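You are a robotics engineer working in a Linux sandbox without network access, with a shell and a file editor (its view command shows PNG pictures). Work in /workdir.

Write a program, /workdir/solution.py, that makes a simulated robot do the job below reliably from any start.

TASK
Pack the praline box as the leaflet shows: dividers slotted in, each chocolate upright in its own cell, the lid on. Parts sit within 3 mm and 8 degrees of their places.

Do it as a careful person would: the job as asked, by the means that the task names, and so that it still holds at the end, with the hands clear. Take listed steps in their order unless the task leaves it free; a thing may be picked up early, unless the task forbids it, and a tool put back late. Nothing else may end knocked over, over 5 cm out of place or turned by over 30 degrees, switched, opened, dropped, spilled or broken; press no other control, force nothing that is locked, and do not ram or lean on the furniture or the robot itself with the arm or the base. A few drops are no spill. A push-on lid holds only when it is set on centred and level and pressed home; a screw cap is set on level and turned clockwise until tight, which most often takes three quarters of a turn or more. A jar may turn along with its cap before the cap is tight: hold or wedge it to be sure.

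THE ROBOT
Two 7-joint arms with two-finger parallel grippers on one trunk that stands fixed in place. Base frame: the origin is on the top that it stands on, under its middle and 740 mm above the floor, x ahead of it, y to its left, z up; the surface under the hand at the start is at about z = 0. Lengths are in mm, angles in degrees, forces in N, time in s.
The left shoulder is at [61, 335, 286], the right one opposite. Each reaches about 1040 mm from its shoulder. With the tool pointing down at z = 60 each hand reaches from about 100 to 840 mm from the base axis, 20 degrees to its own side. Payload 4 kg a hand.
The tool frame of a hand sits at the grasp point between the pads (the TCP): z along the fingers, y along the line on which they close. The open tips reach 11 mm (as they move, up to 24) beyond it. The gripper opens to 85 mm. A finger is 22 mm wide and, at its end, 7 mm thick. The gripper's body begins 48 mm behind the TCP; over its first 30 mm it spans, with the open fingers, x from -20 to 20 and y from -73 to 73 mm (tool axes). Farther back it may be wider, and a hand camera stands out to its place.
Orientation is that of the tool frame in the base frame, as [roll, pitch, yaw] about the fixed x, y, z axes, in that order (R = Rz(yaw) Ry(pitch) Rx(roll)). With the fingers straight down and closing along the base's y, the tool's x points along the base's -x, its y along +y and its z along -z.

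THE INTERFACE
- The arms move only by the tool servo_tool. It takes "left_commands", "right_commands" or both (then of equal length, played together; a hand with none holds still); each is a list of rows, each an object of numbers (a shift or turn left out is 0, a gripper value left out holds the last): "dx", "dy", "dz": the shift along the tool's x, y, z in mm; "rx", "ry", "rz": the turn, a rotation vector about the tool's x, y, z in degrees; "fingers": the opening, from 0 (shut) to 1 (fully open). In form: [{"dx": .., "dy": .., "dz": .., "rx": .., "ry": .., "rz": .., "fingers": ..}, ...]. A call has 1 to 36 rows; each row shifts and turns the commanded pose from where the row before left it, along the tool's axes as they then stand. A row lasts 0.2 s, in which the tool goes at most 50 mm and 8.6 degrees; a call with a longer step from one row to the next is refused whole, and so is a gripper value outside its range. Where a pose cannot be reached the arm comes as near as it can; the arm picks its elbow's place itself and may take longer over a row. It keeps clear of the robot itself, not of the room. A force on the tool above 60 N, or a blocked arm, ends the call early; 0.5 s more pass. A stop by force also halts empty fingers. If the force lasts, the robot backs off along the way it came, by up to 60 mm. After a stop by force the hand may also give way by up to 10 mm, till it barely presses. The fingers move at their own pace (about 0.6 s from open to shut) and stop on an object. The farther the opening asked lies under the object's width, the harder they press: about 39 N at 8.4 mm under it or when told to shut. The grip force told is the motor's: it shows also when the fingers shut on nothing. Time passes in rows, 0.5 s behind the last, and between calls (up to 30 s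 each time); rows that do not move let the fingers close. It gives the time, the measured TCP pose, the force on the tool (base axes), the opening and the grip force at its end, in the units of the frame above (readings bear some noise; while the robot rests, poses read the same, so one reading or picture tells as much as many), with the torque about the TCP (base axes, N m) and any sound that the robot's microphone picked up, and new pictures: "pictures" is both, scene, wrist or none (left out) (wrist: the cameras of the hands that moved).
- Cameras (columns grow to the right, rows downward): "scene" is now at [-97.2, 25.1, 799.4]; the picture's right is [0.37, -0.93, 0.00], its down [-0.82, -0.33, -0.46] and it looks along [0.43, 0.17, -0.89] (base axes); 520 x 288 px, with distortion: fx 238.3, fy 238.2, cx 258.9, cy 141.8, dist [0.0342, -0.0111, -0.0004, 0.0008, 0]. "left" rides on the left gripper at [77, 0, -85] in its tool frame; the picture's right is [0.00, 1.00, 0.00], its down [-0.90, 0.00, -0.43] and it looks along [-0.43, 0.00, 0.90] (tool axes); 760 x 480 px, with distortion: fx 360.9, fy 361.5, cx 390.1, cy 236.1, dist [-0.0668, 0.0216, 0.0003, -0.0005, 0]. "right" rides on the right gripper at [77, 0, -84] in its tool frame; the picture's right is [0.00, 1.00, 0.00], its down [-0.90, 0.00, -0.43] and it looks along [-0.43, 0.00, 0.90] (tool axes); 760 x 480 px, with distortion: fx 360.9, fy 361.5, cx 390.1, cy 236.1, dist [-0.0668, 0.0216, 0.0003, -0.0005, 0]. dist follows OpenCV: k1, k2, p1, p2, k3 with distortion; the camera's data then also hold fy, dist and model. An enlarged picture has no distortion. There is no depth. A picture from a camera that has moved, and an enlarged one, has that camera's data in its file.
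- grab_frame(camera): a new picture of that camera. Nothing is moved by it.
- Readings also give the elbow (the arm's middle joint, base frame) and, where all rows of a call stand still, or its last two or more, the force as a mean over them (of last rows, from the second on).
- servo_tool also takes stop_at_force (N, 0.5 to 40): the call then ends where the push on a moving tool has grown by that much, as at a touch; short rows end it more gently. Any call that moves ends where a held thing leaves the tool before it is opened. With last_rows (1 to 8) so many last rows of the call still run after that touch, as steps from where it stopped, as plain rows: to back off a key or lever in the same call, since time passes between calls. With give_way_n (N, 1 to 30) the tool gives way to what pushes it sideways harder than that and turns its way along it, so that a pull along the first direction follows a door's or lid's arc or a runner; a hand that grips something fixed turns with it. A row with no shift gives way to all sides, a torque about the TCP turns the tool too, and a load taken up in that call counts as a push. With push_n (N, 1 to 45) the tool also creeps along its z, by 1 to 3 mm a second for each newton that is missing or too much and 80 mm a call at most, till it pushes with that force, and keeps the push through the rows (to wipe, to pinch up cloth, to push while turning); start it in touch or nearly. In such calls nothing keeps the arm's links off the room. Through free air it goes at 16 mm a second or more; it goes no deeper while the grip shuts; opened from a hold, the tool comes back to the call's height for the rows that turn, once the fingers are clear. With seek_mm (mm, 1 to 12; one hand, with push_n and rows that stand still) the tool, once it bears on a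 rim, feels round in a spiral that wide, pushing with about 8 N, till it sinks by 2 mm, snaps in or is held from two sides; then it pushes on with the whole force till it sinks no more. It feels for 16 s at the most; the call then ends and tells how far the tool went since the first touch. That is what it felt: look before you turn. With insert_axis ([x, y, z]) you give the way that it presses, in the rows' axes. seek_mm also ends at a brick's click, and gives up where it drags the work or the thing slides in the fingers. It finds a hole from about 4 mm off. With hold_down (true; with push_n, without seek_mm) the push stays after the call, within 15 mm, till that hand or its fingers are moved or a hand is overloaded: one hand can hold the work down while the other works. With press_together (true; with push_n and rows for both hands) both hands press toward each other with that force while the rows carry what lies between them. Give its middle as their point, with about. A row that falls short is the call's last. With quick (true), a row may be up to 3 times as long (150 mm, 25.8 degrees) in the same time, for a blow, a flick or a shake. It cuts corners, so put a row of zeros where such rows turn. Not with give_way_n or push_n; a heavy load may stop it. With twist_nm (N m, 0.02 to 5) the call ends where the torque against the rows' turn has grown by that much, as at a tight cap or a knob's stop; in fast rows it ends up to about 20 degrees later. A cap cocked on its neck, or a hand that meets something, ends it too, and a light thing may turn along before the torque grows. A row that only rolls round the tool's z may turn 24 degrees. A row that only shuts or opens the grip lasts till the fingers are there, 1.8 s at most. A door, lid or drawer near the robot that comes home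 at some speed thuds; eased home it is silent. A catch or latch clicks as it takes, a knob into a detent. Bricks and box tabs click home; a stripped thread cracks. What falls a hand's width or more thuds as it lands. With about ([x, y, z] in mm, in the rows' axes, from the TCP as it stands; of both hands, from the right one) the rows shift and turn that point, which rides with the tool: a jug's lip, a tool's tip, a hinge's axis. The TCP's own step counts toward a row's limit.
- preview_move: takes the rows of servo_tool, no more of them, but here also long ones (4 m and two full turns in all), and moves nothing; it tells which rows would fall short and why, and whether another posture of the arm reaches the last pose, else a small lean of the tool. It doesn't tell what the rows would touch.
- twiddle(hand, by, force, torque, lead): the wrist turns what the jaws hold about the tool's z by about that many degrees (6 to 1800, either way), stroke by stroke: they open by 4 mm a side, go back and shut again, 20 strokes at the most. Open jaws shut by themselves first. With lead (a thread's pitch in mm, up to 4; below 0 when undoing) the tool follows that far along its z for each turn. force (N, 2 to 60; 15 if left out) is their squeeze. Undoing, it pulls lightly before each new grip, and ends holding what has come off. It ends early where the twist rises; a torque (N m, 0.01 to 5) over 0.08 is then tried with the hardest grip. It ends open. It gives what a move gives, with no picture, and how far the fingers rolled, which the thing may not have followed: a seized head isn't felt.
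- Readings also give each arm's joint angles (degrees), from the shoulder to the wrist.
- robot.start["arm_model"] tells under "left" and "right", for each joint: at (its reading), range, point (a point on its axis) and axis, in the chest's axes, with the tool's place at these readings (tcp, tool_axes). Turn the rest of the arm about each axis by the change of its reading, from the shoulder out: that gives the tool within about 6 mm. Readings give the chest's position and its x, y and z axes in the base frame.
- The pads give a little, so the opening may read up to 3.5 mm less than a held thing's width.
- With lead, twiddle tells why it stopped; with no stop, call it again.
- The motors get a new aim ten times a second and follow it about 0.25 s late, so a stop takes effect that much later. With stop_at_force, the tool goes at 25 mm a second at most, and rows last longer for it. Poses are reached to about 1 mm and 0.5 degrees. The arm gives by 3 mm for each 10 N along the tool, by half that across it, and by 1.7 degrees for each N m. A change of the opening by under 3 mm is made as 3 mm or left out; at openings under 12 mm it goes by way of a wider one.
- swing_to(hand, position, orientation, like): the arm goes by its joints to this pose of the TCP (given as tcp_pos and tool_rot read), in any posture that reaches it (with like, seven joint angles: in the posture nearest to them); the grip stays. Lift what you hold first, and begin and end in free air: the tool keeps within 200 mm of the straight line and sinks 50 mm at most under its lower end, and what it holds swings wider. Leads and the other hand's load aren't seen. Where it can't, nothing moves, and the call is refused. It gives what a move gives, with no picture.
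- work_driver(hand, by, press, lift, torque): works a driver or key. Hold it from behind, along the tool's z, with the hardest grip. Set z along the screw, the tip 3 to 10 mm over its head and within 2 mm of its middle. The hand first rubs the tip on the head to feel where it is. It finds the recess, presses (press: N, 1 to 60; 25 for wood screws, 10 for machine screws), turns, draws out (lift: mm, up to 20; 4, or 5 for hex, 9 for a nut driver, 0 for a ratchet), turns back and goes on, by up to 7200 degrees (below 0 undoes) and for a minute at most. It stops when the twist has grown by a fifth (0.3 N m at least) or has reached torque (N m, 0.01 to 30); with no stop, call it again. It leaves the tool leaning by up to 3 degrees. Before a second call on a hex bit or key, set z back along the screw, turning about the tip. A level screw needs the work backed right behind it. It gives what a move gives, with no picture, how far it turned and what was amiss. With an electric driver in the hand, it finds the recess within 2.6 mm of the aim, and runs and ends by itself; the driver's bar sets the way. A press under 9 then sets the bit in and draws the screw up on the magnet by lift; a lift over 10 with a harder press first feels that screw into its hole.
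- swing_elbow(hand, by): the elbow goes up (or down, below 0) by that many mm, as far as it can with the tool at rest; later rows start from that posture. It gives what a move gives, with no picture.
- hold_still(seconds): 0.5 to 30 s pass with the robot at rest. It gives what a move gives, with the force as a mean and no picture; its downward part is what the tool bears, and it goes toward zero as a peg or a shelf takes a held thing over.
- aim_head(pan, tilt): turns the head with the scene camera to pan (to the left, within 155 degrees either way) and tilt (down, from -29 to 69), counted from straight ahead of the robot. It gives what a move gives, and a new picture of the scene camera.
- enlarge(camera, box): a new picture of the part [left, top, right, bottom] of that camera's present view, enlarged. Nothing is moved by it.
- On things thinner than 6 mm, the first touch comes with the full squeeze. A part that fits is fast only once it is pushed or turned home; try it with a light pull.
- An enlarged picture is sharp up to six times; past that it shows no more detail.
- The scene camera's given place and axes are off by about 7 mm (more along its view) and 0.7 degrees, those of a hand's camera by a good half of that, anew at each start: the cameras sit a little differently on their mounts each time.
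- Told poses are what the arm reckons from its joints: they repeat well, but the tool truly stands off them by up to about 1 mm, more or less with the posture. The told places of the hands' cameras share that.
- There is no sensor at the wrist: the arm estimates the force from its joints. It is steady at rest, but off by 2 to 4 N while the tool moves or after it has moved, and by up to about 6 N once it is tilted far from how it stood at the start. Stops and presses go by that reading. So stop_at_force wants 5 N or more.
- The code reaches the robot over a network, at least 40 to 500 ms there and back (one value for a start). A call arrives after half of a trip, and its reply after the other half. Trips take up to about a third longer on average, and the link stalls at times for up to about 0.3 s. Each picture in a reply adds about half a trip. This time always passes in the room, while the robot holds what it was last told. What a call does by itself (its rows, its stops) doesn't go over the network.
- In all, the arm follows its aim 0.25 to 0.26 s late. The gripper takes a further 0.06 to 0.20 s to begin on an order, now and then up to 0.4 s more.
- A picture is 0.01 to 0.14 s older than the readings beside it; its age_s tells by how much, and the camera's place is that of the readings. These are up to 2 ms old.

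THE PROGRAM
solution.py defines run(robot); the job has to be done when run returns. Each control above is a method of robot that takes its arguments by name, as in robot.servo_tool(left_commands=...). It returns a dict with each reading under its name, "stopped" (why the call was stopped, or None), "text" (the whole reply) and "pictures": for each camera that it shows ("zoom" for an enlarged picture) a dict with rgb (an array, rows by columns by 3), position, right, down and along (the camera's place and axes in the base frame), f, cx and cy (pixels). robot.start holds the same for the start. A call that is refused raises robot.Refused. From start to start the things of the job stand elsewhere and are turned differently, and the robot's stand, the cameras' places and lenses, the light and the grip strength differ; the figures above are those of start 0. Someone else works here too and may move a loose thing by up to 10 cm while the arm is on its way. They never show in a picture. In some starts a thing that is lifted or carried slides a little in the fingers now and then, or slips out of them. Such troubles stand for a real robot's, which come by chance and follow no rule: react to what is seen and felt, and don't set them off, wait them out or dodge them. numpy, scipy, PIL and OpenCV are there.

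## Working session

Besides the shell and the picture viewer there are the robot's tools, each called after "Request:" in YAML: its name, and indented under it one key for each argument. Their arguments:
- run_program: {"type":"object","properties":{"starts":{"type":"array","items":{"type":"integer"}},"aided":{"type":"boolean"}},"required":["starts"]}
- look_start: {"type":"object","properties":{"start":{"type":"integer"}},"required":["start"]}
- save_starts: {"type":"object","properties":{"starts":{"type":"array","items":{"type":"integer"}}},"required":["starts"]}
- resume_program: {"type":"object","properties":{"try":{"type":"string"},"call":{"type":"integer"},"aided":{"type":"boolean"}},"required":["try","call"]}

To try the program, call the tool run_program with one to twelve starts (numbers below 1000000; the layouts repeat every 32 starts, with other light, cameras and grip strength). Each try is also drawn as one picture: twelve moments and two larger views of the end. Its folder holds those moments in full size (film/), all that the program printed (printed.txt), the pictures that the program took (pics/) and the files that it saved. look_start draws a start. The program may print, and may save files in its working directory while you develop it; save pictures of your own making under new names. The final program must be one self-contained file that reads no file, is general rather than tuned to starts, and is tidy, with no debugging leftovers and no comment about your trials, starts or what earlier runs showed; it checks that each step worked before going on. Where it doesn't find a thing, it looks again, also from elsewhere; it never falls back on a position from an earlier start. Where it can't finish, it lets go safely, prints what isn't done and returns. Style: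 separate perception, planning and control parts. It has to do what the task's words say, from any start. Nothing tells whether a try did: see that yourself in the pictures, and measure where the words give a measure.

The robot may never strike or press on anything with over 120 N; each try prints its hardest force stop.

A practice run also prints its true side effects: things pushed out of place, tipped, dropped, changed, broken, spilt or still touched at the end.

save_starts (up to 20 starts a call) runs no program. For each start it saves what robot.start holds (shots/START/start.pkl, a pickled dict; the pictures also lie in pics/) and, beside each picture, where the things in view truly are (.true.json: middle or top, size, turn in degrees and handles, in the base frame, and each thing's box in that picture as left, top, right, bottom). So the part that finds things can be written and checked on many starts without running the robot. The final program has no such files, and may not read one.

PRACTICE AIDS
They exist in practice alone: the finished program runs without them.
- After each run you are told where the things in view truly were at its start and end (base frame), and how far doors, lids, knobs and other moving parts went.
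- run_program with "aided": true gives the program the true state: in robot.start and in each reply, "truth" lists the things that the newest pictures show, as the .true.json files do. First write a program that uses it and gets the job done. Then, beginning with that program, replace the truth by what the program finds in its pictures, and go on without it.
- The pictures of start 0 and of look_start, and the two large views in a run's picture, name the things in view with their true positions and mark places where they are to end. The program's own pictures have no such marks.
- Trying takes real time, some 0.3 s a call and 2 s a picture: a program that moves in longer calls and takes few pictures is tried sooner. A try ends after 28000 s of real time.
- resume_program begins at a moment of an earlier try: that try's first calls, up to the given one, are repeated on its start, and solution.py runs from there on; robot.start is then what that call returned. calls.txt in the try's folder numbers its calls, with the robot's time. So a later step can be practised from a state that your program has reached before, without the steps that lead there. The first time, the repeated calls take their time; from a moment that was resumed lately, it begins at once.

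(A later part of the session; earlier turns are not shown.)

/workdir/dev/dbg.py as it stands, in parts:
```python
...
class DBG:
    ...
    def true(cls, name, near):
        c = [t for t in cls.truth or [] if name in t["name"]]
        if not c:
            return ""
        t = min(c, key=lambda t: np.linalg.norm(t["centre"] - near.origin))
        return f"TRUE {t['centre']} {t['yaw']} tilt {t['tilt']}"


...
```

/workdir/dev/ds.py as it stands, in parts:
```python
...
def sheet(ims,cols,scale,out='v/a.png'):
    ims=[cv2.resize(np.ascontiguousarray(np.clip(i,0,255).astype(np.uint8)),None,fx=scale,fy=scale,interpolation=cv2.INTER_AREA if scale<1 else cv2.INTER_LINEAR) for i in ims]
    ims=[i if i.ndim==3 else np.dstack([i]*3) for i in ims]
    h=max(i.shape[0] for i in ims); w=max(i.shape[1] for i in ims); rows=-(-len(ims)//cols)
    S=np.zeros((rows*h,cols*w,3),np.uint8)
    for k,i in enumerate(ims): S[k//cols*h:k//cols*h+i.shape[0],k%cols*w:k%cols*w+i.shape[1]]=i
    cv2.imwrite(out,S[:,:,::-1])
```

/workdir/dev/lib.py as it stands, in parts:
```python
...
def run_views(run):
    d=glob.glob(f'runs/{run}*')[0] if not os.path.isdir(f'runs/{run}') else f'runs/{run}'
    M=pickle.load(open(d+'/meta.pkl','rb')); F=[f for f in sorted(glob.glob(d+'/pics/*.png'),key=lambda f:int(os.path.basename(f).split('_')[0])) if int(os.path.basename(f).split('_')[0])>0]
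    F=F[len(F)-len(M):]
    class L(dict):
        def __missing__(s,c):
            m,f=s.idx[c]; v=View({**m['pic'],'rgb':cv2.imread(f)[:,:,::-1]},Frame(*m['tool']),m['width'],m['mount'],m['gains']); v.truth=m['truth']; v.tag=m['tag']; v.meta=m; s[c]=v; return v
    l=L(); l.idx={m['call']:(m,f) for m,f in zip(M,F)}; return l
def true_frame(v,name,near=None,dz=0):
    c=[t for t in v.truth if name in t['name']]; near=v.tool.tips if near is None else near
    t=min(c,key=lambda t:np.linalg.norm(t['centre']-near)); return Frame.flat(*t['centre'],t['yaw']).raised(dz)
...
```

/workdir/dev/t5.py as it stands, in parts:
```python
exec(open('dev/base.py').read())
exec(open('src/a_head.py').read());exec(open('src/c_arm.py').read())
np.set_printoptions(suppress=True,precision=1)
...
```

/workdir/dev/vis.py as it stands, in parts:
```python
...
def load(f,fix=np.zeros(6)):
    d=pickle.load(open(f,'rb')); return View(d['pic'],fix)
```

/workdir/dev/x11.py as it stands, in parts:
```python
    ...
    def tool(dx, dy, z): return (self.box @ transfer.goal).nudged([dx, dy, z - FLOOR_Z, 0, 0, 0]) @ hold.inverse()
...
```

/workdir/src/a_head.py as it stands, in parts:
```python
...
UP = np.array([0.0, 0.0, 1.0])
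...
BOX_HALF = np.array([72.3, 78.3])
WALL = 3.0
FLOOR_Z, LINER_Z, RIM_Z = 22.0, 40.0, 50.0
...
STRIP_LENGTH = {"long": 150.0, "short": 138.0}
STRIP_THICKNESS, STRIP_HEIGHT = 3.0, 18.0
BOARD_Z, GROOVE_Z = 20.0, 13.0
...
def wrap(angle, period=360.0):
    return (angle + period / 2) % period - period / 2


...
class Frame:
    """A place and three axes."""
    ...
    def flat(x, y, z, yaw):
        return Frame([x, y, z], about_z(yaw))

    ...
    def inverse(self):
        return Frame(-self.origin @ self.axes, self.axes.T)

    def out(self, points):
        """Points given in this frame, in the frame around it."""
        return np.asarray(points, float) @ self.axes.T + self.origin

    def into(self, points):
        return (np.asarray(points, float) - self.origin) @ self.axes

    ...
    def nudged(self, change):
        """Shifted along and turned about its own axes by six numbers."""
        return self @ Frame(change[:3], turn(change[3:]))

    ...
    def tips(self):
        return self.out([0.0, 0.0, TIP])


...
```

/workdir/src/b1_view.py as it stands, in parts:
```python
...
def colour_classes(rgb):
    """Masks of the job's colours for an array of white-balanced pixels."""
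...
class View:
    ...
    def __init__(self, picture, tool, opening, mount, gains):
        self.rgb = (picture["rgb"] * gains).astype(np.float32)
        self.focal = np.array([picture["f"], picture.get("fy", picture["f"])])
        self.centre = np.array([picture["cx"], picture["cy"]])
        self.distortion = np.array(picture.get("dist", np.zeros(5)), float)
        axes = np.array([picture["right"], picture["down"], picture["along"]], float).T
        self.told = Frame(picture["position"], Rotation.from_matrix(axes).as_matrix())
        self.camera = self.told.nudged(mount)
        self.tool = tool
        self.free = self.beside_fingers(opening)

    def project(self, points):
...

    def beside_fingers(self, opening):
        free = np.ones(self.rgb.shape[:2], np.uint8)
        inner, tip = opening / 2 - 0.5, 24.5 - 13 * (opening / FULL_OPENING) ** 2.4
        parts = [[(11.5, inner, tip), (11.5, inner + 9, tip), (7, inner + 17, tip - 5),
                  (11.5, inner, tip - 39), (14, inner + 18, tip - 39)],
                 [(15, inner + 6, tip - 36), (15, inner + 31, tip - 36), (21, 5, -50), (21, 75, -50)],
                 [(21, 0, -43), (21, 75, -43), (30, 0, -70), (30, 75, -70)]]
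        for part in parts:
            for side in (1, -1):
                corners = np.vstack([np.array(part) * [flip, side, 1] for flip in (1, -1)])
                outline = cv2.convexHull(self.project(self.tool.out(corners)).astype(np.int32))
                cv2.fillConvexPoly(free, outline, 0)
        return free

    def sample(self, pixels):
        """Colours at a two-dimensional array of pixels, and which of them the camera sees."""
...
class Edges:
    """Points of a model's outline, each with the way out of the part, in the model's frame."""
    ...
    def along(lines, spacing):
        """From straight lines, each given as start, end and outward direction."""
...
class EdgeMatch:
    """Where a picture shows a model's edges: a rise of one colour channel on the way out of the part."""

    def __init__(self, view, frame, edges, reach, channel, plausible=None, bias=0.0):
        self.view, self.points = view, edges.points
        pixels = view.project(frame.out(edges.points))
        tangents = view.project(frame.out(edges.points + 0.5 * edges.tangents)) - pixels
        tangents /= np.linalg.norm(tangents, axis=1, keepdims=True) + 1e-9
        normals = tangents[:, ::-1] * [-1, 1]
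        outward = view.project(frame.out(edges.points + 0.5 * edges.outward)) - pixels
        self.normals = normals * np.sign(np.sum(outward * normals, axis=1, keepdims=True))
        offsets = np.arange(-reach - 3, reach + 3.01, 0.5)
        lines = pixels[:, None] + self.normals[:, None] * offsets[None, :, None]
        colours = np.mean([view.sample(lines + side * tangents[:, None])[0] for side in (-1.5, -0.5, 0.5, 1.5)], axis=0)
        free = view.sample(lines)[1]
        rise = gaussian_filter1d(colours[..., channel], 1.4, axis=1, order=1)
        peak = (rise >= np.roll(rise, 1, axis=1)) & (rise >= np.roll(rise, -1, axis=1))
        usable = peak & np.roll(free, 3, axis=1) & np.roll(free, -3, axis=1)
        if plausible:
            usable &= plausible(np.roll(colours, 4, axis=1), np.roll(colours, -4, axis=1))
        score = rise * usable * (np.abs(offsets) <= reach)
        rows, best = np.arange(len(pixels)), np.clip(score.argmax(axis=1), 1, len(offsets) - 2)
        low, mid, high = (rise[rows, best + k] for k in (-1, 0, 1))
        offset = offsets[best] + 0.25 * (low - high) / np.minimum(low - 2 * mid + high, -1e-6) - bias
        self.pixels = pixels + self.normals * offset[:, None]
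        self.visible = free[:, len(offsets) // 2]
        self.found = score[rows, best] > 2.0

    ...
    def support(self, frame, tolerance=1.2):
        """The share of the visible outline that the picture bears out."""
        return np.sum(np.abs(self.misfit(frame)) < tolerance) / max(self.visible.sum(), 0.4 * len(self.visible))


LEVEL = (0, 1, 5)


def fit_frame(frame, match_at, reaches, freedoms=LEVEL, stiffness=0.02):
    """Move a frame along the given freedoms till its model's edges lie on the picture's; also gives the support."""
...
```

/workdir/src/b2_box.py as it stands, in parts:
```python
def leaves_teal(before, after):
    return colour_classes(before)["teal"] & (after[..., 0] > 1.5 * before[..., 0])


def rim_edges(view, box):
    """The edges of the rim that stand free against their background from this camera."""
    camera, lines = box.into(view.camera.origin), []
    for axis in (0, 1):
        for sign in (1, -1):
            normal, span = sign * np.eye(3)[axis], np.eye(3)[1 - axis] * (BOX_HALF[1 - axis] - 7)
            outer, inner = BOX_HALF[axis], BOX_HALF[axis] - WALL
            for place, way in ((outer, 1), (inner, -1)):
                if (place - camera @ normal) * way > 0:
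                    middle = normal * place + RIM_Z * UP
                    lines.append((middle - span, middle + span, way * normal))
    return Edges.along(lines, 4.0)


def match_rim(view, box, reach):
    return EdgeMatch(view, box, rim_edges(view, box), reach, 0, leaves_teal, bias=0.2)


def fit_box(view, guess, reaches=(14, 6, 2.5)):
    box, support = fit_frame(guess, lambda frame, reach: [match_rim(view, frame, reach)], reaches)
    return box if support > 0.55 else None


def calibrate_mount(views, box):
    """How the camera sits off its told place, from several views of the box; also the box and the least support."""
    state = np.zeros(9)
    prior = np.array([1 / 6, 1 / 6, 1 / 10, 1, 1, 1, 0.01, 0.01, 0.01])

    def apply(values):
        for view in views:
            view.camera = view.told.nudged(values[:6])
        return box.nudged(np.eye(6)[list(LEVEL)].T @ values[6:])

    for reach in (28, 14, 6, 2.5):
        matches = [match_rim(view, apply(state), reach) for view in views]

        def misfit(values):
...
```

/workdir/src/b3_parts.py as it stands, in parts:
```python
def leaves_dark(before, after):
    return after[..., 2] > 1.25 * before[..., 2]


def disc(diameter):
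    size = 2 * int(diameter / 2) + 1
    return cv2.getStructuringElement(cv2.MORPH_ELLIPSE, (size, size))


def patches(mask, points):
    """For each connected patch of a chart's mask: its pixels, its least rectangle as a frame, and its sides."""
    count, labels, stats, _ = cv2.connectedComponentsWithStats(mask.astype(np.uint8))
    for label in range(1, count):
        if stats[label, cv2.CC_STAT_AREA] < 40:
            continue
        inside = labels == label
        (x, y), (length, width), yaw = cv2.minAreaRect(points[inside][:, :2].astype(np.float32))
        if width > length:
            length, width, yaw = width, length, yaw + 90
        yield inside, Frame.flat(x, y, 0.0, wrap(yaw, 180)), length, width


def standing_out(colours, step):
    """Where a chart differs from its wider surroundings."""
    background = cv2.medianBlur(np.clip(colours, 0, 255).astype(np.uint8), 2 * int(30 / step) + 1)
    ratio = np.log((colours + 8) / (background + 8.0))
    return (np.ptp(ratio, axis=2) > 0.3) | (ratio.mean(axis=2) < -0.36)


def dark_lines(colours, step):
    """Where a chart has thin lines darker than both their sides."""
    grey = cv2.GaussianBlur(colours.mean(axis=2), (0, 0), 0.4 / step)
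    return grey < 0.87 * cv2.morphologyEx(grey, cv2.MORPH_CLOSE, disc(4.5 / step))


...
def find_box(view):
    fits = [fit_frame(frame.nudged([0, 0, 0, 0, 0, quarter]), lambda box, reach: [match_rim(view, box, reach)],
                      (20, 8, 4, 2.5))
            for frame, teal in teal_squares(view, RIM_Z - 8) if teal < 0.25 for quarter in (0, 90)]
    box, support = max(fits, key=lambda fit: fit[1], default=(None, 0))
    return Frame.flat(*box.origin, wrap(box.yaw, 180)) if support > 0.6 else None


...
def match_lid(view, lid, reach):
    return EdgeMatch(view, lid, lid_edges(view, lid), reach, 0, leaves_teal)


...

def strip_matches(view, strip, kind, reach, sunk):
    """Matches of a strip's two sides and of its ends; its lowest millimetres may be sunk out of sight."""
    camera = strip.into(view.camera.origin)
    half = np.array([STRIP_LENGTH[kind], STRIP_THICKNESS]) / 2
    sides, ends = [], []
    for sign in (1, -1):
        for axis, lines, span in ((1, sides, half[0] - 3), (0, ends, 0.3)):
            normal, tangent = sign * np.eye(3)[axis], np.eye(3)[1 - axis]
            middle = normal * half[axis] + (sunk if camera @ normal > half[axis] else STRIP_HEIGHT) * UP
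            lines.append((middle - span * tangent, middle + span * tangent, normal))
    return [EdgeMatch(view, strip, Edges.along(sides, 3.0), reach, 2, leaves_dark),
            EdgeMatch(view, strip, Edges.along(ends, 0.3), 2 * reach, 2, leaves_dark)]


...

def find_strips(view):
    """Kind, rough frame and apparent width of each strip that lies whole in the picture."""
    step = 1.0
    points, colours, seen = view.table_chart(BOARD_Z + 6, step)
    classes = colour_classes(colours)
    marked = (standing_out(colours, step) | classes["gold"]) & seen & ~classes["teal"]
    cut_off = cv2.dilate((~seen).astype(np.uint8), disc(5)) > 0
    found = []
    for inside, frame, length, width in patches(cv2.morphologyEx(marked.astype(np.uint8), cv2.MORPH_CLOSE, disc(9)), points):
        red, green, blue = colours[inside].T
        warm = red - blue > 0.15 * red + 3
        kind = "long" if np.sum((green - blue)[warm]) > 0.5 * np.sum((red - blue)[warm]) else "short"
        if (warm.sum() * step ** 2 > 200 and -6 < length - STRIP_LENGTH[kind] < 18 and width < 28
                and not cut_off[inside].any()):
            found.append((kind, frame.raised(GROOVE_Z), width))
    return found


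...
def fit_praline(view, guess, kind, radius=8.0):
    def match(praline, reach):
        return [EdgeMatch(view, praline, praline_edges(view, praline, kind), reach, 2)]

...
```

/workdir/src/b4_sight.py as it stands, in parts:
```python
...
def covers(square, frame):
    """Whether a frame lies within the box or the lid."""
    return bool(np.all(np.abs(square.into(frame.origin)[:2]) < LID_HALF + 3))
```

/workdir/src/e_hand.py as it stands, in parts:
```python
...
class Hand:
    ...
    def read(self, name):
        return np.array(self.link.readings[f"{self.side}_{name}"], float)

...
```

View /workdir/start0/pics/000_scene.png

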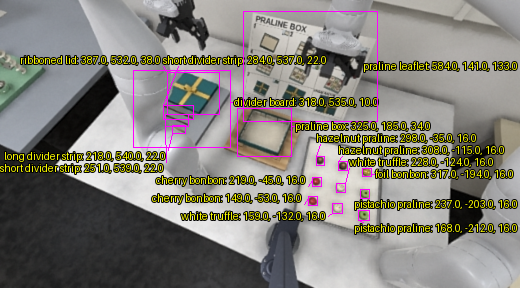

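```bash
cd /workdir; cat dev/ds.py; ls runs; ls runs/014_start18; cat runs/014_start18/log.txt; python3 -c "
import json;print(json.load(open('shots/0/pics/000_scene.true.json')) if True else '')" 2>&1 | head -c 3500; nproc
```

```text
import pickle,glob,numpy as np,cv2
np.set_printoptions(suppress=True,precision=2,linewidth=200)
def dataset(st):
    return pickle.load(open(glob.glob(f'runs/013_start{st}/data.pkl')[0],'rb'))
STARTS=[1,2,9,16,25,27]
def sheet(ims,cols,scale,out='v/a.png'):
    ims=[cv2.resize(np.ascontiguousarray(np.clip(i,0,255).astype(np.uint8)),None,fx=scale,fy=scale,interpolation=cv2.INTER_AREA if scale<1 else cv2.INTER_LINEAR) for i in ims]
    ims=[i if i.ndim==3 else np.dstack([i]*3) for i in ims]
    h=max(i.shape[0] for i in ims); w=max(i.shape[1] for i in ims); rows=-(-len(ims)//cols)
    S=np.zeros((rows*h,cols*w,3),np.uint8)
    for k,i in enumerate(ims): S[k//cols*h:k//cols*h+i.shape[0],k%cols*w:k%cols*w+i.shape[1]]=i
    cv2.imwrite(out,S[:,:,::-1])
002_start1
004_start4
005_start4
006_start4
007_start4
008_start18
009_start18
010_start4
011_start18
012_start4
013_start1
013_start16
013_start2
013_start25
013_start27
013_start9
014_start1
014_start18
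014_start7
calls.txt
film
film.png
log.txt
meta.pkl
pics
printed.txt
solution.py
[10 30] lag right [1.91 0.23] []
[21 47] [('hazelnut', array([ 408., -214.])), ('white', array([ 243., -255.])), ('cherry', array([ 262., -178.])), ('cherry', array([ 330., -195.])), ('white', array([ 311., -272.])), ('pistachio', array([ 291., -353.])), ('foil', array([ 368., -372.])), ('hazelnut', array([ 387., -296.])), ('pistachio', array([ 224., -337.])), ('hazelnut', array([ 402., -201.])), ('lid', array([403., 359.])), ('long', array([203., 358.])), ('long', array([235., 358.])), ('short', array([268., 358.])), ('short', array([301., 358.])), ('cherry', array([ 256., -165.])), ('cherry', array([ 323., -182.]))]
[21 47] plan long right 0.16 [ 0.    0.   10.26] 0.0 5.0 90.0
[24 62] lag right [3.01 0.29] []
[27 65] lag right [2.5  0.44] []
[30 69] lag right [1.73 0.39] []
[35 73] lag right [1.62 0.39] []
[40 78] calib right 6 [ 3.51  1.23 -4.33 -0.31 -0.77  0.28] [326.    34.71   0.  ] [ 0.    0.   -0.04] 0.87
[43 84] strip [205.15 350.08  13.  ] [ 0.    0.   89.09] 0.42 TRUE [202.0, 350.0, 22.0] -90.0 tilt 0
[43 84] plan long right 0.04 [ 0.    0.   10.26] 0.0 5.0 90.0
[45 86] strip [206.13 350.38  13.  ] [ 0.    0.   90.37] 0.59 TRUE [202.0, 350.0, 22.0] -90.0 tilt 0
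[47 88] grip 2.3 17.1 [-2.26  3.14 32.6 ] [-179.8    -4.9     0.03] [-2.2  3.2 -0.7]
[48 89] lift F [ 0.8  0.3 -1.5]
[50 92] held [0.24 1.8  0.  ] [ 0.    0.   -0.05] 0.38 z [  2.98   3.26 -36.47] [ 0.    0.   -0.03] 2.3 TRUE [336.0, 23.0, 71.0] -90.0 tilt 1
[52 94] held [-0.01  0.91 -0.  ] [ 0.    0.   -0.08] 0.43 z [  2.55   1.5  -36.17] [0.   0.   0.07] 2.3 TRUE [347.0, 35.0, 63.0] -90.0 tilt 0
[52 94] above along -0.24 lat 0.18 -0.83 z 53.9 pitch -0.10
[54 98] down False along -0.55 lat -0.21 -0.84 z 22.1 pitch 0.00 F [-0.1  1.3  2. ] refit [ 2.09  1.62 -0.  ] [ 0.    0.   -2.22] 0.33 TRUE [348.0, 35.0, 31.0] -90.0 tilt 0
[57 101] end TRUE [348.0, 35.0, 31.0] -90.0 tilt 0 TRUE [325.0, 35.0, 34.0] -90.0 tilt 0
[57 101] plan long right 0.04 [ 0.    0.   10.26] 0.0 5.0 90.0
[58 105] lag right [1.67 0.23] []
[60 106] strip [236.83 351.11  13.  ] [ 0.    0.   90.16] 0.56 TRUE [237.0, 351.0, 22.0] -90.0 tilt 5
[61 107] lag right [1.61 0.37] []
[63 110] grip 2.3 17.7 [-3.31  0.34 32.4 ] [-179.9    -4.9     0.34] [ 0.6  0.3 -1. ]
[64 111] lift F [ 1.   1.6 -1.9]
[66 114] held [-0.42 -0.39 -0.  ] [ 0.    0.   -0.09] 0.44 z [  2.15   0.5  -32.67] [0.   0.   0.25] 2.3 TRUE [314.0, 22.0, 71.0] -89.0 tilt 0
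[68 115] held [75.9   0.49  0.  ] [0.   0.   0.31] 0.38 z [  2.92   0.58 -32.2 ] [0.   0.   0.41] 2.3 TRUE [303.0, 35.0, 63.0] -89.0 tilt 0
[68 115] above along -0.38 lat 0.27 0.00 z 54.2 pitch -0.20
[70 120] down False along -0.00 lat 0.08 0.21 z 21.9 pitch 0.00 F [0.2 0.5 3.3] refit [ 1.45 -0.88  0.  ] [0.   0.   0.76] 0.35 TRUE [304.0, 35.0, 31.0] -90.0 tilt 0
[73 122] end TRUE [304.0, 35.0, 31.0] -90.0 tilt 0 TRUE [326.0, 35.0, 34.0] -90.0 tilt 0
[73 122] plan short right 0.1 [ 0.    0.   11.21] 0.0 10.0 0.0
[75 125] strip [269.83 351.16  13.  ] [ 0.    0.   90.29] 0.76 TRUE [269.0, 351.0, 22.0] -90.0 tilt 0
[77 128] grip 2.3 18.0 [-4.06  0.45 33.2 ] [179.7   -9.8    0.31] [ 0.6  1.8 -2.6]
[78 129] lift F [ 1.3  0.9 -2.4]
[80 132] held [ 0.99 -0.09 -0.  ] [-0.    0.   -0.01] 0.71 z [  3.18   0.48 -21.65] [0.   0.   0.08] 2.3 TRUE [314.0, 50.0, 70.0] -180.0 tilt 1
[82 134] held [-0.47  0.84  0.  ] [ 0.    0.   -0.47] 0.88 z [  1.45   0.97 -19.04] [ 0.    0.   -0.02] 2.3 TRUE [326.0, 59.0, 62.0] -180.0 tilt 0
[82 134] above along 0.37 lat -0.31 -0.88 z 52.9 pitch -0.10
[84 138] down True along -0.27 lat 0.20 0.14 z 22.0 pitch -0.00 F [ 1.3  1.7 -1.8] refit [1.89 0.24 0.  ] [ 0.    0.   -0.19] 0.58 TRUE [325.0, 59.0, 31.0] -180.0 tilt 0
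[87 140] end TRUE [325.0, 59.0, 31.0] -180.0 tilt 1 TRUE [325.0, 35.0, 34.0] -90.0 tilt 0
[87 140] plan short right 0.1 [ 0.    0.   11.21] 0.0 10.0 0.0
[89 144] strip [302.73 351.56  13.  ] [ 0.    0.   90.32] 0.57 TRUE [302.0, 351.0, 22.0] -90.0 tilt 0
[91 147] grip 2.3 18.0 [-4.35  0.96 34.  ] [179.7  -10.     0.18] [ 0.1  2.6 -2.6]
[92 148] lift F [ 1.   1.8 -2.2]
[94 151] held [0.78 0.34 0.  ] [ 0.    0.   -0.13] 0.76 z [  2.35   0.68 -14.91] [ 0.    0.   -0.06] 2.3 TRUE [314.0, 20.0, 71.0] 180.0 tilt 1
[96 152] held [ 1.42 -0.16  0.  ] [ 0.   0.  -0.1] 0.74 z [  3.05   0.09 -13.69] [0.   0.   0.02] 2.3 TRUE [322.0, 11.0, 63.0] -180.0 tilt 1
[96 152] above along -0.71 lat -0.43 0.23 z 53.5 pitch -0.00
[98 155] down True along -3.32 lat -0.25 0.01 z 35.7 pitch -0.20 F [ 2.3  0.2 -0.2] refit [ 1.61 -0.26  0.  ] [ 0.    0.   -0.12] 0.37 TRUE [321.0, 11.0, 46.0] -180.0 tilt 12
[101 158] down True along 0.32 lat -0.07 0.39 z 34.8 pitch 0.10 F [ 1.8  0.7 -0.5] refit [-0.25  0.08  0.  ] [ 0.    0.   -0.48] 0.43 TRUE [325.0, 11.0, 45.0] -180.0 tilt 11
[104 161] down True along 0.57 lat -0.09 0.45 z 34.6 pitch 0.30 F [ 1.3  0.6 -1.1] refit [-0.44 -0.38  0.  ] [0.   0.   0.33] 0.64 TRUE [325.0, 11.0, 45.0] -180.0 tilt 11
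[107 163] down True along 0.67 lat -0.29 0.02 z 34.9 pitch -0.10 F [ 1.  -0.1 -0.7] refit [-0.56  0.05  0.  ] [ 0.    0.   -0.03] 0.49 TRUE [324.0, 11.0, 45.0] 180.0 tilt 12
[110 166] down True along 0.10 lat -0.36 -0.08 z 34.9 pitch -0.10 F [ 1.9  0.6 -0.3] refit [-0.08  0.27  0.  ] [ 0.    0.   -0.63] 0.56 TRUE [324.0, 11.0, 45.0] 180.0 tilt 12
[113 168] down True along 0.49 lat -0.54 -0.34 z 35.0 pitch -0.10 F [ 0.8  0.8 -1.1] refit [-0.48  0.13  0.  ] [0.   0.   0.01] 0.51 TRUE [324.0, 10.0, 45.0] 180.0 tilt 12
[116 170] down True along 0.94 lat -0.38 -0.28 z 34.7 pitch 0.10 F [ 0.7  0.6 -1.5] refit [-0.8   0.11  0.  ] [ 0.    0.   -0.32] 0.73 TRUE [324.0, 10.0, 45.0] 180.0 tilt 11
[119 173] down True along 0.69 lat -0.37 0.12 z 34.5 pitch 0.30 F [ 0.2  0.5 -1.5] refit [-0.48 -0.08  0.  ] [0.   0.   0.19] 0.64 TRUE [324.0, 11.0, 45.0] 180.0 tilt 11
[123 176] end TRUE [324.0, 11.0, 43.0] 180.0 tilt 8 TRUE [324.0, 35.0, 34.0] -90.0 tilt 0
{'time_s': 0.0, 'things': [{'name': 'long divider strip', 'centre': [218.0, 540.0, 22.0], 'size': [150.0, 3.0, 18.0], 'yaw': -93.0, 'tilt': 0, 'foot_top_z': [13.0, 31.0], 'box': [172, 125, 185, 133]}, {'name': 'short divider strip', 'centre': [251.0, 539.0, 22.0], 'size': [138.0, 3.0, 18.0], 'yaw': -93.0, 'tilt': 0, 'foot_top_z': [13.0, 31.0], 'box': [165, 114, 188, 126]}, {'name': 'short divider strip', 'centre': [284.0, 537.0, 22.0], 'size': [138.0, 3.0, 18.0], 'yaw': -93.0, 'tilt': 0, 'foot_top_z': [13.0, 31.0], 'box': [163, 105, 193, 119]}, {'name': 'ribboned lid', 'centre': [387.0, 532.0, 38.0], 'size': [164.0, 152.0, 36.0], 'yaw': -93.0, 'tilt': 0, 'foot_top_z': [20.0, 56.0], 'box': [167, 72, 219, 114]}, {'name': 'cherry bonbon', 'centre': [219.0, -45.0, 16.0], 'size': [29.0, 29.0, 23.0], 'yaw': -83.0, 'tilt': 0, 'foot_top_z': [4.0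, 27.0], 'box': [312, 177, 321, 186]}, {'name': 'pistachio praline', 'centre': [237.0, -203.0, 16.0], 'size': [29.0, 29.0, 23.0], 'yaw': -43.0, 'tilt': 0, 'foot_top_z': [4.0, 27.0], 'box': [360, 189, 369, 198]}, {'name': 'white truffle', 'centre': [228.0, -124.0, 16.0], 'size': [29.0, 29.0, 23.0], 'yaw': -3.0, 'tilt': 0, 'foot_top_z': [4.0, 27.0], 'box': [336, 183, 345, 192]}, {'name': 'hazelnut praline', 'centre': [308.0, -115.0, 16.0], 'size': [29.0, 29.0, 23.0], 'yaw': 37.0, 'tilt': 0, 'foot_top_z': [4.0, 27.0], 'box': [338, 161, 347, 170]}, {'name': 'foil bonbon', 'centre': [317.0, -194.0, 16.0], 'size': [29.0, 29.0, 23.0], 'yaw': 77.0, 'tilt': 0, 'foot_top_z': [4.0, 27.0], 'box': [362, 168, 371, 176]}, {'name': 'hazelnut praline', 'centre': [298.0, -35.0, 16.0], 'size': [29.0, 29.0, 23.0], 'yaw': 117.0, 'tilt': 0, 'foot_top_z': [4.0, 27.0], 'box': [316, 156, 324, 165]}, {'name': 'white truffle', 'centre': [159.0, -132.0, 16.0], 'size': [29.0, 29.0, 23.0], 'yaw': 157.0, 'tilt': 0, 'foot_top_z': [4.0, 27.0], 'box': [332, 203, 342, 213]}, {'name': 'pistachio praline', 'centre': [168.0, -212.0, 16.0], 'size': [29.0, 29.0, 23.0], 'yaw': -163.0, 'tilt': 0, 'foot_top_z': [4.0, 27.0], 'box': [358, 210, 369, 220]}, {'name': 'cherry bonbon', 'centre': [149.0, -53.0, 16.0], 'size': [29.0, 29.0, 23.0], 'yaw': -123.0, 'tilt': 0, 'foot_top_z': [4.0, 27.0], 'box': [308, 196, 317, 205]}, {'name': 'divider board', 'centre': [318.0, 535.0, 10.0], 'size': [270.0, 300.0, 20.0], 'yaw': -93.0, 'tilt': 0, 'foot_top_z': [0.0, 20.0], 'box': [133, 70, 230, 147]}, {'name': 'praline leaflet', 'centre': [584.0, 141.0, 133.0], 'size': [420.0, 193.0, 265.0], 'yaw': -87.0, 'tilt': 0, 'foot_top_z': [0.0, 265.0], 'box': [243, 11, 377, 121]}, {'name': 'praline box', 'centre': [325.0, 185.0, 34.0], 'size':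 [157.0, 145.0, 32.0], 'yaw': -90.0, 'tilt': 0, 'foot_top_z': [18.0, 50.0], 'box': [237, 108, 291, 156]}]}
2
```

```bash
cd /workdir; cat > /tmp/a.py <<'E'
exec(open('dev/lib.py').read())
V=run_views('014_start18')
print([(c,m['tag']) for c,(m,f) in V.idx.items()])
sheet([V[c].rgb for c in (60,66,68,70,73,80)],2,1.0)
E
python3 /tmp/a.py
```

```text
[(6, 'search'), (9, 'search'), (12, 'search'), (15, 'search'), (18, 'search'), (21, 'search'), (26, 'calibrate'), (29, 'calibrate'), (32, 'calibrate'), (34, 'calibrate'), (37, 'calibrate'), (40, 'calibrate'), (43, 'strip_test'), (45, 'strip_test'), (50, 'strip_test'), (52, 'strip_test'), (54, 'strip_test'), (57, 'strip_test'), (60, 'strip_test'), (66, 'strip_test'), (68, 'strip_test'), (70, 'strip_test'), (73, 'strip_test'), (75, 'strip_test'), (80, 'strip_test'), (82, 'strip_test'), (84, 'strip_test'), (87, 'strip_test'), (89, 'strip_test'), (94, 'strip_test'), (96, 'strip_test'), (98, 'strip_test'), (101, 'strip_test'), (104, 'strip_test'), (107, 'strip_test'), (110, 'strip_test'), (113, 'strip_test'), (116, 'strip_test'), (119, 'strip_test'), (123, 'strip_test')]
```

View /workdir/v/a.png

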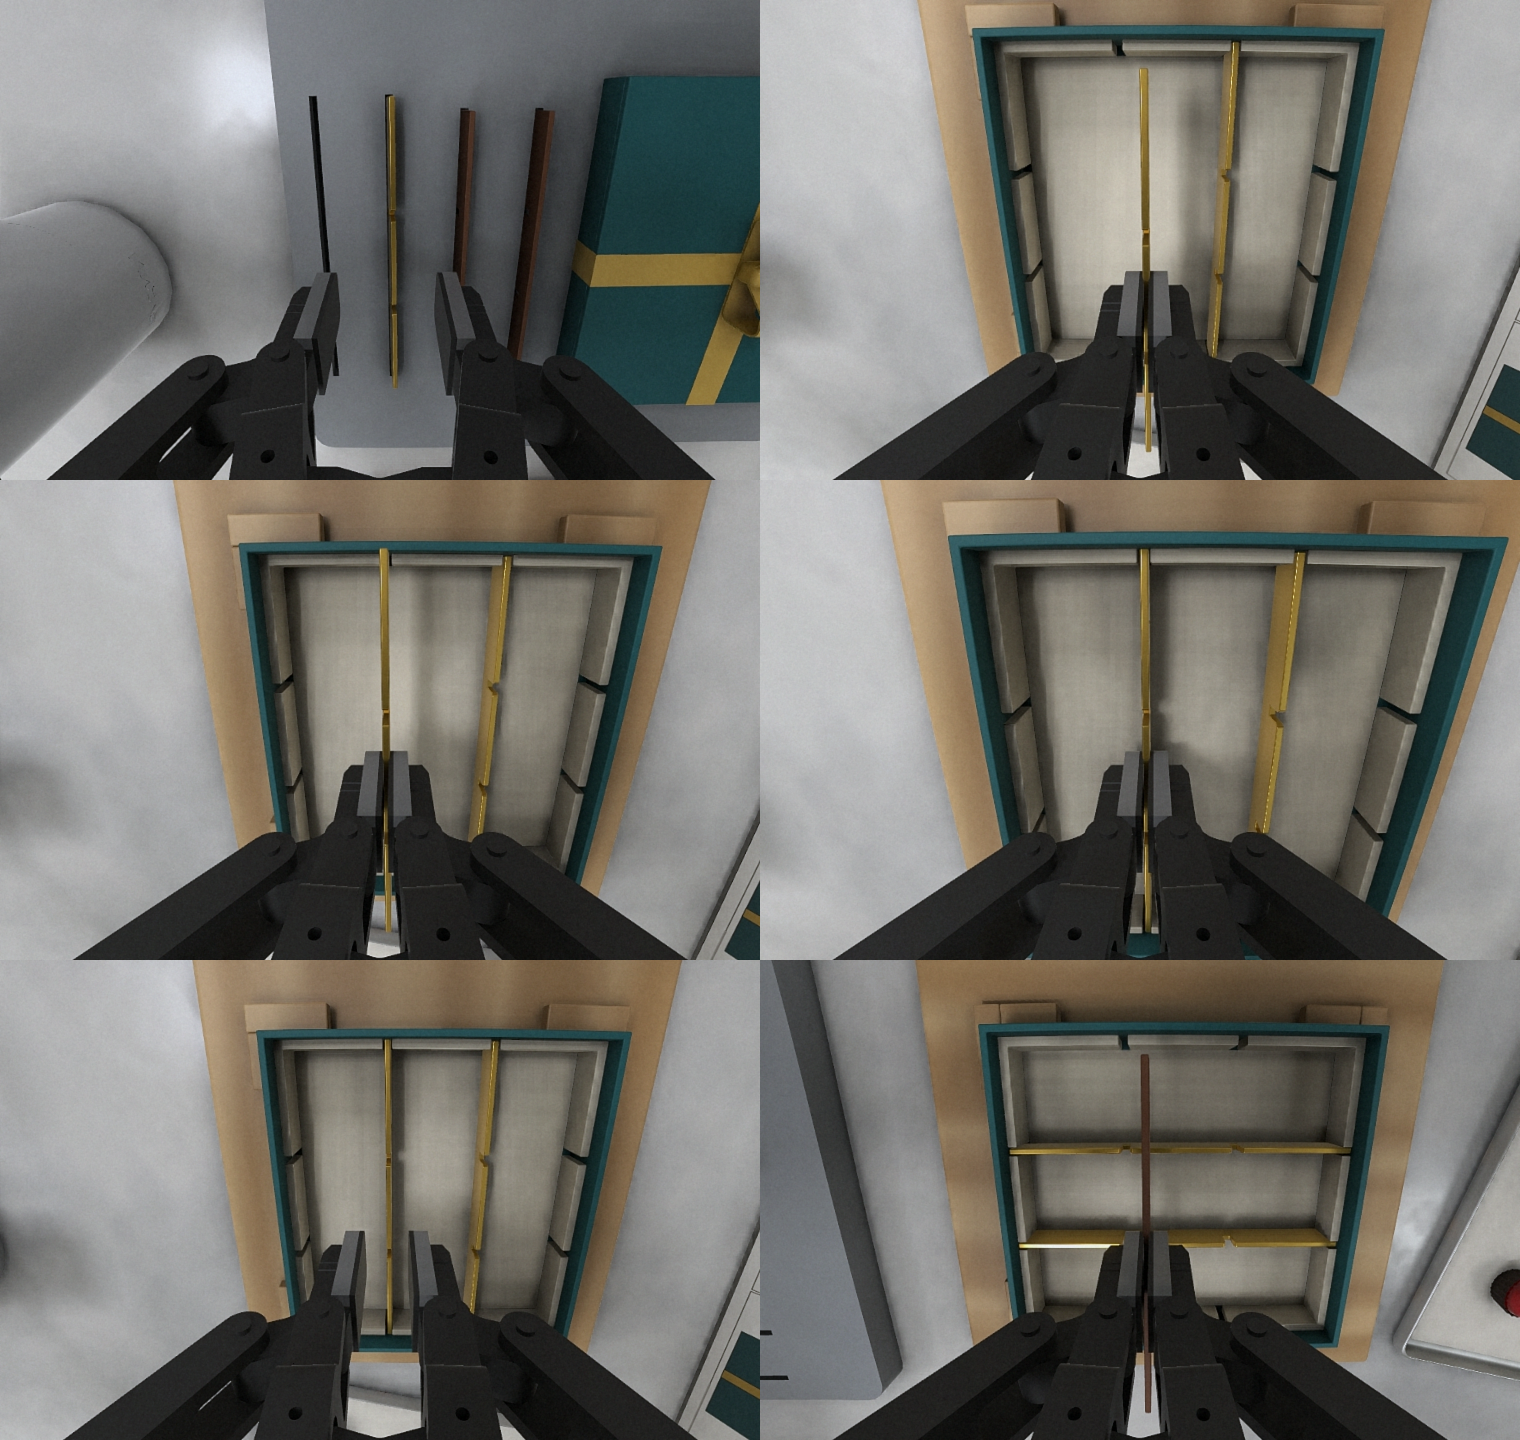

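```bash
cd /workdir; python3 - <<'E'
import re
def sub(f,a,b,n=1):
    s=open(f).read(); assert s.count(a)>=1,(f,a); open(f,'w').write(s.replace(a,b) if n==0 else s.replace(a,b,n))
sub('src/a_head.py','STRIP_THICKNESS, STRIP_HEIGHT = 3.0, 18.0','STRIP_THICKNESS, STRIP_HEIGHT = 2.5, 18.0')
sub('src/b1_view.py','''[(21, 0, -43), (21, 75, -43), (30, 0, -70), (30, 75, -70)]]''','''[(19, 0, -49), (21, 75, -43), (30, 0, -70), (30, 75, -70)]]''')
sub('src/b1_view.py','''[(15, inner + 6, tip - 36), (15, inner + 31, tip - 36), (21, 5, -50), (21, 75, -50)]''','''[(15, inner + 6, tip - 36), (15, inner + 31, tip - 36), (19, 5, -50), (21, 75, -50)]''')
sub('src/b1_view.py','''        for part in parts:
            for side in (1, -1):
                corners = np.vstack([np.array(part) * [flip, side, 1] for flip in (1, -1)])
                outline = cv2.convexHull(self.project(self.tool.out(corners)).astype(np.int32))
                cv2.fillConvexPoly(free, outline, 0)
        return free
''','''        for part in parts:
            for side in (1, -1):
                self.hide(self.tool.out(np.vstack([np.array(part) * [flip, side, 1] for flip in (1, -1)])))

    def hide(self, corners):
        """Leave out of the picture what a convex body with these corners covers."""
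        cv2.fillConvexPoly(self.free, cv2.convexHull(self.project(corners).astype(np.int32)), 0)
''')
sub('src/b1_view.py','''    def beside_fingers(self, opening):
        free = np.ones(self.rgb.shape[:2], np.uint8)
''','''    def hide_fingers(self, opening):
''')
sub('src/b1_view.py','''        self.free = self.beside_fingers(opening)
''','''        self.free = np.ones(self.rgb.shape[:2], np.uint8)
        self.hide_fingers(opening)
''')
sub('src/b1_view.py','a rise of one colour channel on','a rise of a mix of the colour channels on')
sub('src/b1_view.py','reach, channel, plausible','reach, mix, plausible')
sub('src/b1_view.py','colours[..., channel]','colours @ mix')
sub('src/b1_view.py','''LEVEL = (0, 1, 5)
''','''RED, BLUE, BLUE_OVER_RED = np.array([[1.0, 0, 0], [0, 0, 1.0], [-1.0, 0, 1.0]])
LEVEL, LEVEL_AT_ANY_HEIGHT, FREE = (0, 1, 5), (0, 1, 2, 5), (0, 1, 2, 3, 4, 5)
''')
sub('src/b3_parts.py','reach, 0, leaves_teal','reach, RED, leaves_teal')
sub('src/b3_parts.py','kind), reach, 2)]','kind), reach, BLUE)]')
open('src/b2_box.py','w').write('''def leaves_teal(before, after):
    return colour_classes(before)["teal"] & (after[..., 0] > 1.5 * before[..., 0])


def rim_edges(view, box, axis):
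    """The edges of two opposite walls' tops that stand free against their background from this camera."""
    camera, lines = box.into(view.camera.origin), []
    for sign in (1, -1):
        normal, span = sign * np.eye(3)[axis], np.eye(3)[1 - axis] * (BOX_HALF[1 - axis] - 7)
        for place, way in ((BOX_HALF[axis], 1), (BOX_HALF[axis] - WALL, -1)):
            if (place - camera @ normal) * way > 0:
                middle = normal * place + RIM_Z * UP
                lines.append((middle - span, middle + span, way * normal))
    return Edges.along(lines, 4.0)


def match_rim(view, box, reach):
    return [EdgeMatch(view, box, rim_edges(view, box, axis), reach, RED, leaves_teal, bias=0.2) for axis in (0, 1)]


def fit_box(view, guess, reaches=(14, 6, 2.5), freedoms=LEVEL):
    return fit_frame(guess, lambda box, reach: match_rim(view, box, reach), reaches, freedoms)


def calibrate_mount(views, box):
    """How the camera sits off its told place, from several views of the box; also the box and the least support."""
    state = np.zeros(9)
    prior = np.array([1 / 6, 1 / 6, 1 / 10, 1, 1, 1, 0.01, 0.01, 0.01])

    def apply(values):
        for view in views:
            view.camera = view.told.nudged(values[:6])
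        return box.nudged(np.eye(6)[list(LEVEL)].T @ values[6:])

    for reach in (28, 14, 6, 2.5):
        matches = [match for view in views for match in match_rim(view, apply(state), reach)]

        def misfit(values):
            frame = apply(values)
            return np.concatenate([match.misfit(frame) for match in matches] + [prior * values])

        state = least_squares(misfit, state, loss="soft_l1", f_scale=0.4, max_nfev=40).x
    fitted = apply(state)
    return state[:6], fitted, np.mean([match.support(fitted, 1.6) for match in matches])
''')
sub('src/b3_parts.py','''    fits = [fit_frame(frame.nudged([0, 0, 0, 0, 0, quarter]), lambda box, reach: [match_rim(view, box, reach)],
                      (20, 8, 4, 2.5))
''','''    fits = [fit_box(view, frame.nudged([0, 0, 0, 0, 0, quarter]), (20, 8, 4, 2.5), LEVEL_AT_ANY_HEIGHT)
''')
sub('src/b3_parts.py','''    return Frame.flat(*box.origin, wrap(box.yaw, 180)) if support > 0.6 else None''','''    if support > 0.55 and abs(box.origin[2]) < 30:
        return Frame.flat(*box.origin[:2], 0.0, wrap(box.yaw, 180))
    return None''')
sub('src/b3_parts.py','''def leaves_dark(before, after):
    return after[..., 2] > 1.25 * before[..., 2]


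''','')
s=open('src/b3_parts.py').read()
a=s.index('def strip_matches'); b=s.index('def find_strips')
s=s[:a]+'''def leaves_dark(before, after):
    return after[..., 2] > 1.25 * before[..., 2]


def leaves_warm(before, after):
    return before[..., 0] > 1.25 * before[..., 2] + 4


def strip_edges(view, strip, kind, sunk):
    """A strip's sides and its two ends; its lowest millimetres may be sunk out of sight."""
    camera = strip.into(view.camera.origin)
    half = np.array([STRIP_LENGTH[kind], STRIP_THICKNESS]) / 2
    lines = []
    for axis, span in ((1, half[0] - 3), (0, 0.3)):
        for sign in (1, -1):
            normal, tangent = sign * np.eye(3)[axis], np.eye(3)[1 - axis]
            middle = normal * half[axis] + (sunk if camera @ normal > half[axis] else STRIP_HEIGHT) * UP
            lines.append((middle - span * tangent, middle + span * tangent, normal))
    return Edges.along(lines[:2], 3.0), Edges.along(lines[2:3], 0.3), Edges.along(lines[3:], 0.3)


def fit_standing_strip(view, guess, kind):
    """A strip in its groove, by its colour; the support is that of its sides and of its better end."""
    def match(strip, reach):
        sides, *ends = strip_edges(view, strip, kind, BOARD_Z - GROOVE_Z)
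        return [EdgeMatch(view, strip, edges, share * reach, BLUE_OVER_RED, leaves_warm)
                for edges, share in zip([sides] + ends, (1, 2, 2))]

    strip, _ = fit_frame(guess, match, (16, 6, 4))
    sides, *ends = (edges.support(strip, tolerance) for edges, tolerance in zip(match(strip, 4), (2, 4, 4)))
    return strip, min(sides, max(ends))


'''+s[b:]
open('src/b3_parts.py','w').write(s)
E
cat > /tmp/a.py <<'E'
exec(open('dev/lib.py').read())
import time
for run in ('014_start18','014_start7','014_start1'):
    V=run_views(run)
    for c,(m,f) in V.idx.items():
        v=V[c]
        if m['tag'] in('search','calibrate'):
            t=time.time(); b=find_box(v); 
            print(run,c,m['tag'],None if b is None else (b.origin[:2].round(1),round(b.yaw,1)),[(k,f.origin[:2].round(),round(w)) for k,f,w in find_strips(v)],round(time.time()-t,2)) if b is not None or m['tag']=='calibrate' or find_strips(v) else 0
        elif 30<m['width']<40:
            for kind in('long','short'):
                tr=true_frame(v,kind,dz=-9)
                if np.linalg.norm(tr.origin[:2]-v.tool.tips[:2])<50:
                    for d in ([4,5,0,0,0,1],[-5,-5,0,0,0,-1]):
                        s,sup=fit_standing_strip(v,tr.nudged(d),kind); e=tr.inverse()@s
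                        print('  ',c,kind,e.origin,round(e.yaw,2),round(sup,2))
E
python3 /tmp/a.py
```

```text
014_start18 18 search (array([323.2,  43.2]), -0.1) [('short', array([270., 359.]), 8), ('short', array([303., 359.]), 7)] 0.24
014_start18 21 search (array([326.5,  54.1]), -90.0) [('long', array([203., 358.]), 7), ('long', array([235., 358.]), 6), ('short', array([268., 358.]), 7), ('short', array([301., 358.]), 7)] 0.24
014_start18 26 calibrate (array([327.6,  34.3]), 0.3) [] 0.09
014_start18 29 calibrate (array([328.6,  36. ]), 0.3) [('long', array([208., 344.]), 11), ('long', array([240., 345.]), 9), ('short', array([273., 346.]), 8), ('short', array([305., 347.]), 7)] 0.13
014_start18 32 calibrate (array([326.9,  35.3]), 0.4) [] 0.13
014_start18 34 calibrate (array([325.8,  36.6]), 0.4) [] 0.08
014_start18 37 calibrate (array([325.5,  37.2]), 0.3) [] 0.14
014_start18 40 calibrate (array([324.5,  34.7]), 0.3) [] 0.09
   43 long [-0.07  1.03  0.  ] 0.26 1.0
   43 long [-91.26   0.5    0.  ] 0.4 0.0
   45 long [246.12   2.95   0.  ] -0.04 0.0
   45 long [-109.9     0.09    0.  ] 0.49 0.0
   60 long [19.61  1.29  0.  ] 0.29 0.0
   60 long [0.48 1.2  0.  ] 0.29 1.0
   60 short [0.09 1.05 0.  ] 0.62 0.49
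   60 short [-19.78   0.83   0.  ] 0.61 0.0
   75 short [26.35  1.01  0.  ] 0.27 0.0
   75 short [12.01  0.93  0.  ] 0.29 0.0
   89 short [23.72  1.    0.  ] 0.26 0.0
   89 short [16.64  0.96  0.  ] 0.29 0.0
014_start7 12 search None [('long', array([ 287., -142.]), 18)] 0.32
014_start7 18 search (array([323.6, -17.2]), 0.3) [('short', array([267., 322.]), 7)] 0.23
014_start7 21 search None [('long', array([166., 314.]), 6), ('long', array([199., 318.]), 7), ('short', array([232., 320.]), 7), ('short', array([264., 323.]), 7)] 0.37
014_start7 23 search None [('long', array([167., 318.]), 6), ('long', array([200., 321.]), 6), ('short', array([234., 324.]), 6), ('short', array([266., 327.]), 6)] 0.29
014_start7 26 search None [('long', array([305., 124.]), 16), ('short', array([268., 326.]), 7)] 0.33
014_start7 29 search None [('long', array([166., 312.]), 6)] 0.14
014_start7 32 search (array([322.7, -17.7]), 0.3) [('long', array([201., 313.]), 9), ('short', array([234., 318.]), 7), ('short', array([266., 320.]), 6)] 0.13
014_start7 35 search (array([323.3, -17.9]), 0.2) [] 0.13
014_start7 37 search None [('long', array([173., 317.]), 10), ('long', array([206., 320.]), 9), ('short', array([238., 323.]), 7), ('short', array([270., 326.]), 7)] 0.15
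014_start7 39 search None [('short', array([236., 322.]), 12)] 0.14
014_start7 44 search None [('long', array([169., 319.]), 11), ('long', array([201., 322.]), 9), ('short', array([234., 325.]), 8)] 0.14
014_start7 62 search (array([326.6,  -9.7]), 0.7) [] 0.13
014_start7 64 calibrate (array([329.2, -13.2]), 0.7) [] 0.09
014_start7 67 calibrate (array([327.6,  -8.8]), 0.6) [] 0.13
014_start7 69 calibrate (array([323.7, -10.3]), 0.6) [] 0.13
014_start7 73 calibrate (array([322.6,  -9.8]), 0.8) [] 0.08
014_start7 76 calibrate (array([320.3, -10.1]), 0.6) [] 0.13
014_start7 78 calibrate (array([320.6, -15.7]), 0.7) [] 0.09
   80 long [12.82 -0.82  0.  ] -0.07 0.0
   80 long [-67.1   -0.79   0.  ] 0.03 0.0
   80 short [-107.58    1.33    0.  ] 0.04 0.0
   80 short [361.62   2.75   0.  ] 0.37 0.0
   82 long [77.31 -0.75  0.  ] -0.15 0.0
   82 long [-1.21 -0.58  0.  ] -0.07 1.0
   82 short [-114.55    1.94    0.  ] -0.26 0.0
   82 short [-1.39  1.17  0.  ] 1.76 0.59
   120 long [47.02 -0.51  0.  ] -0.08 0.5
   120 long [-54.09  -0.42   0.  ] -0.01 0.0
014_start7 136 search (array([324.3, -16.3]), 0.4) [('short', array([266., 322.]), 7)] 0.23
014_start7 138 search None [('long', array([166., 315.]), 6), ('short', array([232., 320.]), 7), ('short', array([264., 323.]), 6)] 0.35
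   142 long [110.58   4.06   0.  ] 0.8 0.0
   142 long [-83.26  -0.1    0.  ] -0.09 0.25
   144 long [18.45 -0.45  0.  ] -0.08 0.0
   144 long [-52.11  -0.41   0.  ] -0.02 0.0
   146 long [51.99 -0.5   0.  ] -0.16 0.77
   146 long [-62.81  -0.33   0.  ] -0.03 0.67
   163 short [25.77 -0.17  0.  ] -0.11 0.0
   163 short [-1.3  -0.12  0.  ] -0.14 1.0
014_start1 21 search (array([270.7, 235.6]), 0.3) [] 0.25
014_start1 24 search (array([269.8, 236.4]), 0.3) [] 0.24
014_start1 26 search (array([273. , 239.1]), 0.4) [('long', array([111., 624.]), 10), ('long', array([141., 614.]), 9), ('short', array([171., 602.]), 7), ('short', array([202., 591.]), 7)] 0.23
014_start1 30 search (array([274. , 238.1]), 0.4) [('long', array([114., 623.]), 14), ('long', array([146., 612.]), 13), ('short', array([176., 601.]), 11), ('short', array([212., 588.]), 23)] 0.26
014_start1 35 search (array([269.6, 236.5]), 0.3) [] 0.13
014_start1 38 search (array([270.3, 235.8]), 0.2) [] 0.13
014_start1 40 calibrate (array([279.1, 236. ]), 0.4) [] 0.09
014_start1 43 calibrate (array([277.2, 238.3]), 0.4) [] 0.14
014_start1 45 calibrate (array([270.2, 240.5]), 0.4) [] 0.13
014_start1 48 calibrate (array([267.1, 239.8]), 0.3) [] 0.08
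014_start1 50 calibrate (array([267.5, 235.8]), 0.4) [] 0.12
014_start1 52 calibrate (array([270.6, 232.3]), 0.4) [] 0.09
014_start1 54 calibrate (array([278.6, 236.7]), 0.4) [] 0.08
014_start1 58 calibrate (array([276.9, 238.7]), 0.4) [] 0.13
014_start1 60 calibrate (array([270. , 239.8]), 0.4) [] 0.14
014_start1 63 calibrate (array([268.4, 239. ]), 0.4) [] 0.08
014_start1 65 calibrate (array([269.4, 235.8]), 0.4) [] 0.13
014_start1 67 calibrate (array([270.8, 232. ]), 0.4) [] 0.09
014_start1 69 calibrate (array([277.5, 234.8]), 0.4) [] 0.09
014_start1 72 calibrate (array([277.2, 238.7]), 0.4) [] 0.14
014_start1 74 calibrate (array([270.2, 240.5]), 0.3) [] 0.13
014_start1 77 calibrate (array([267.1, 239.6]), 0.3) [] 0.08
014_start1 80 calibrate (array([267.9, 235.9]), 0.4) [] 0.13
014_start1 82 calibrate (array([271.3, 233.8]), 0.4) [] 0.09
```

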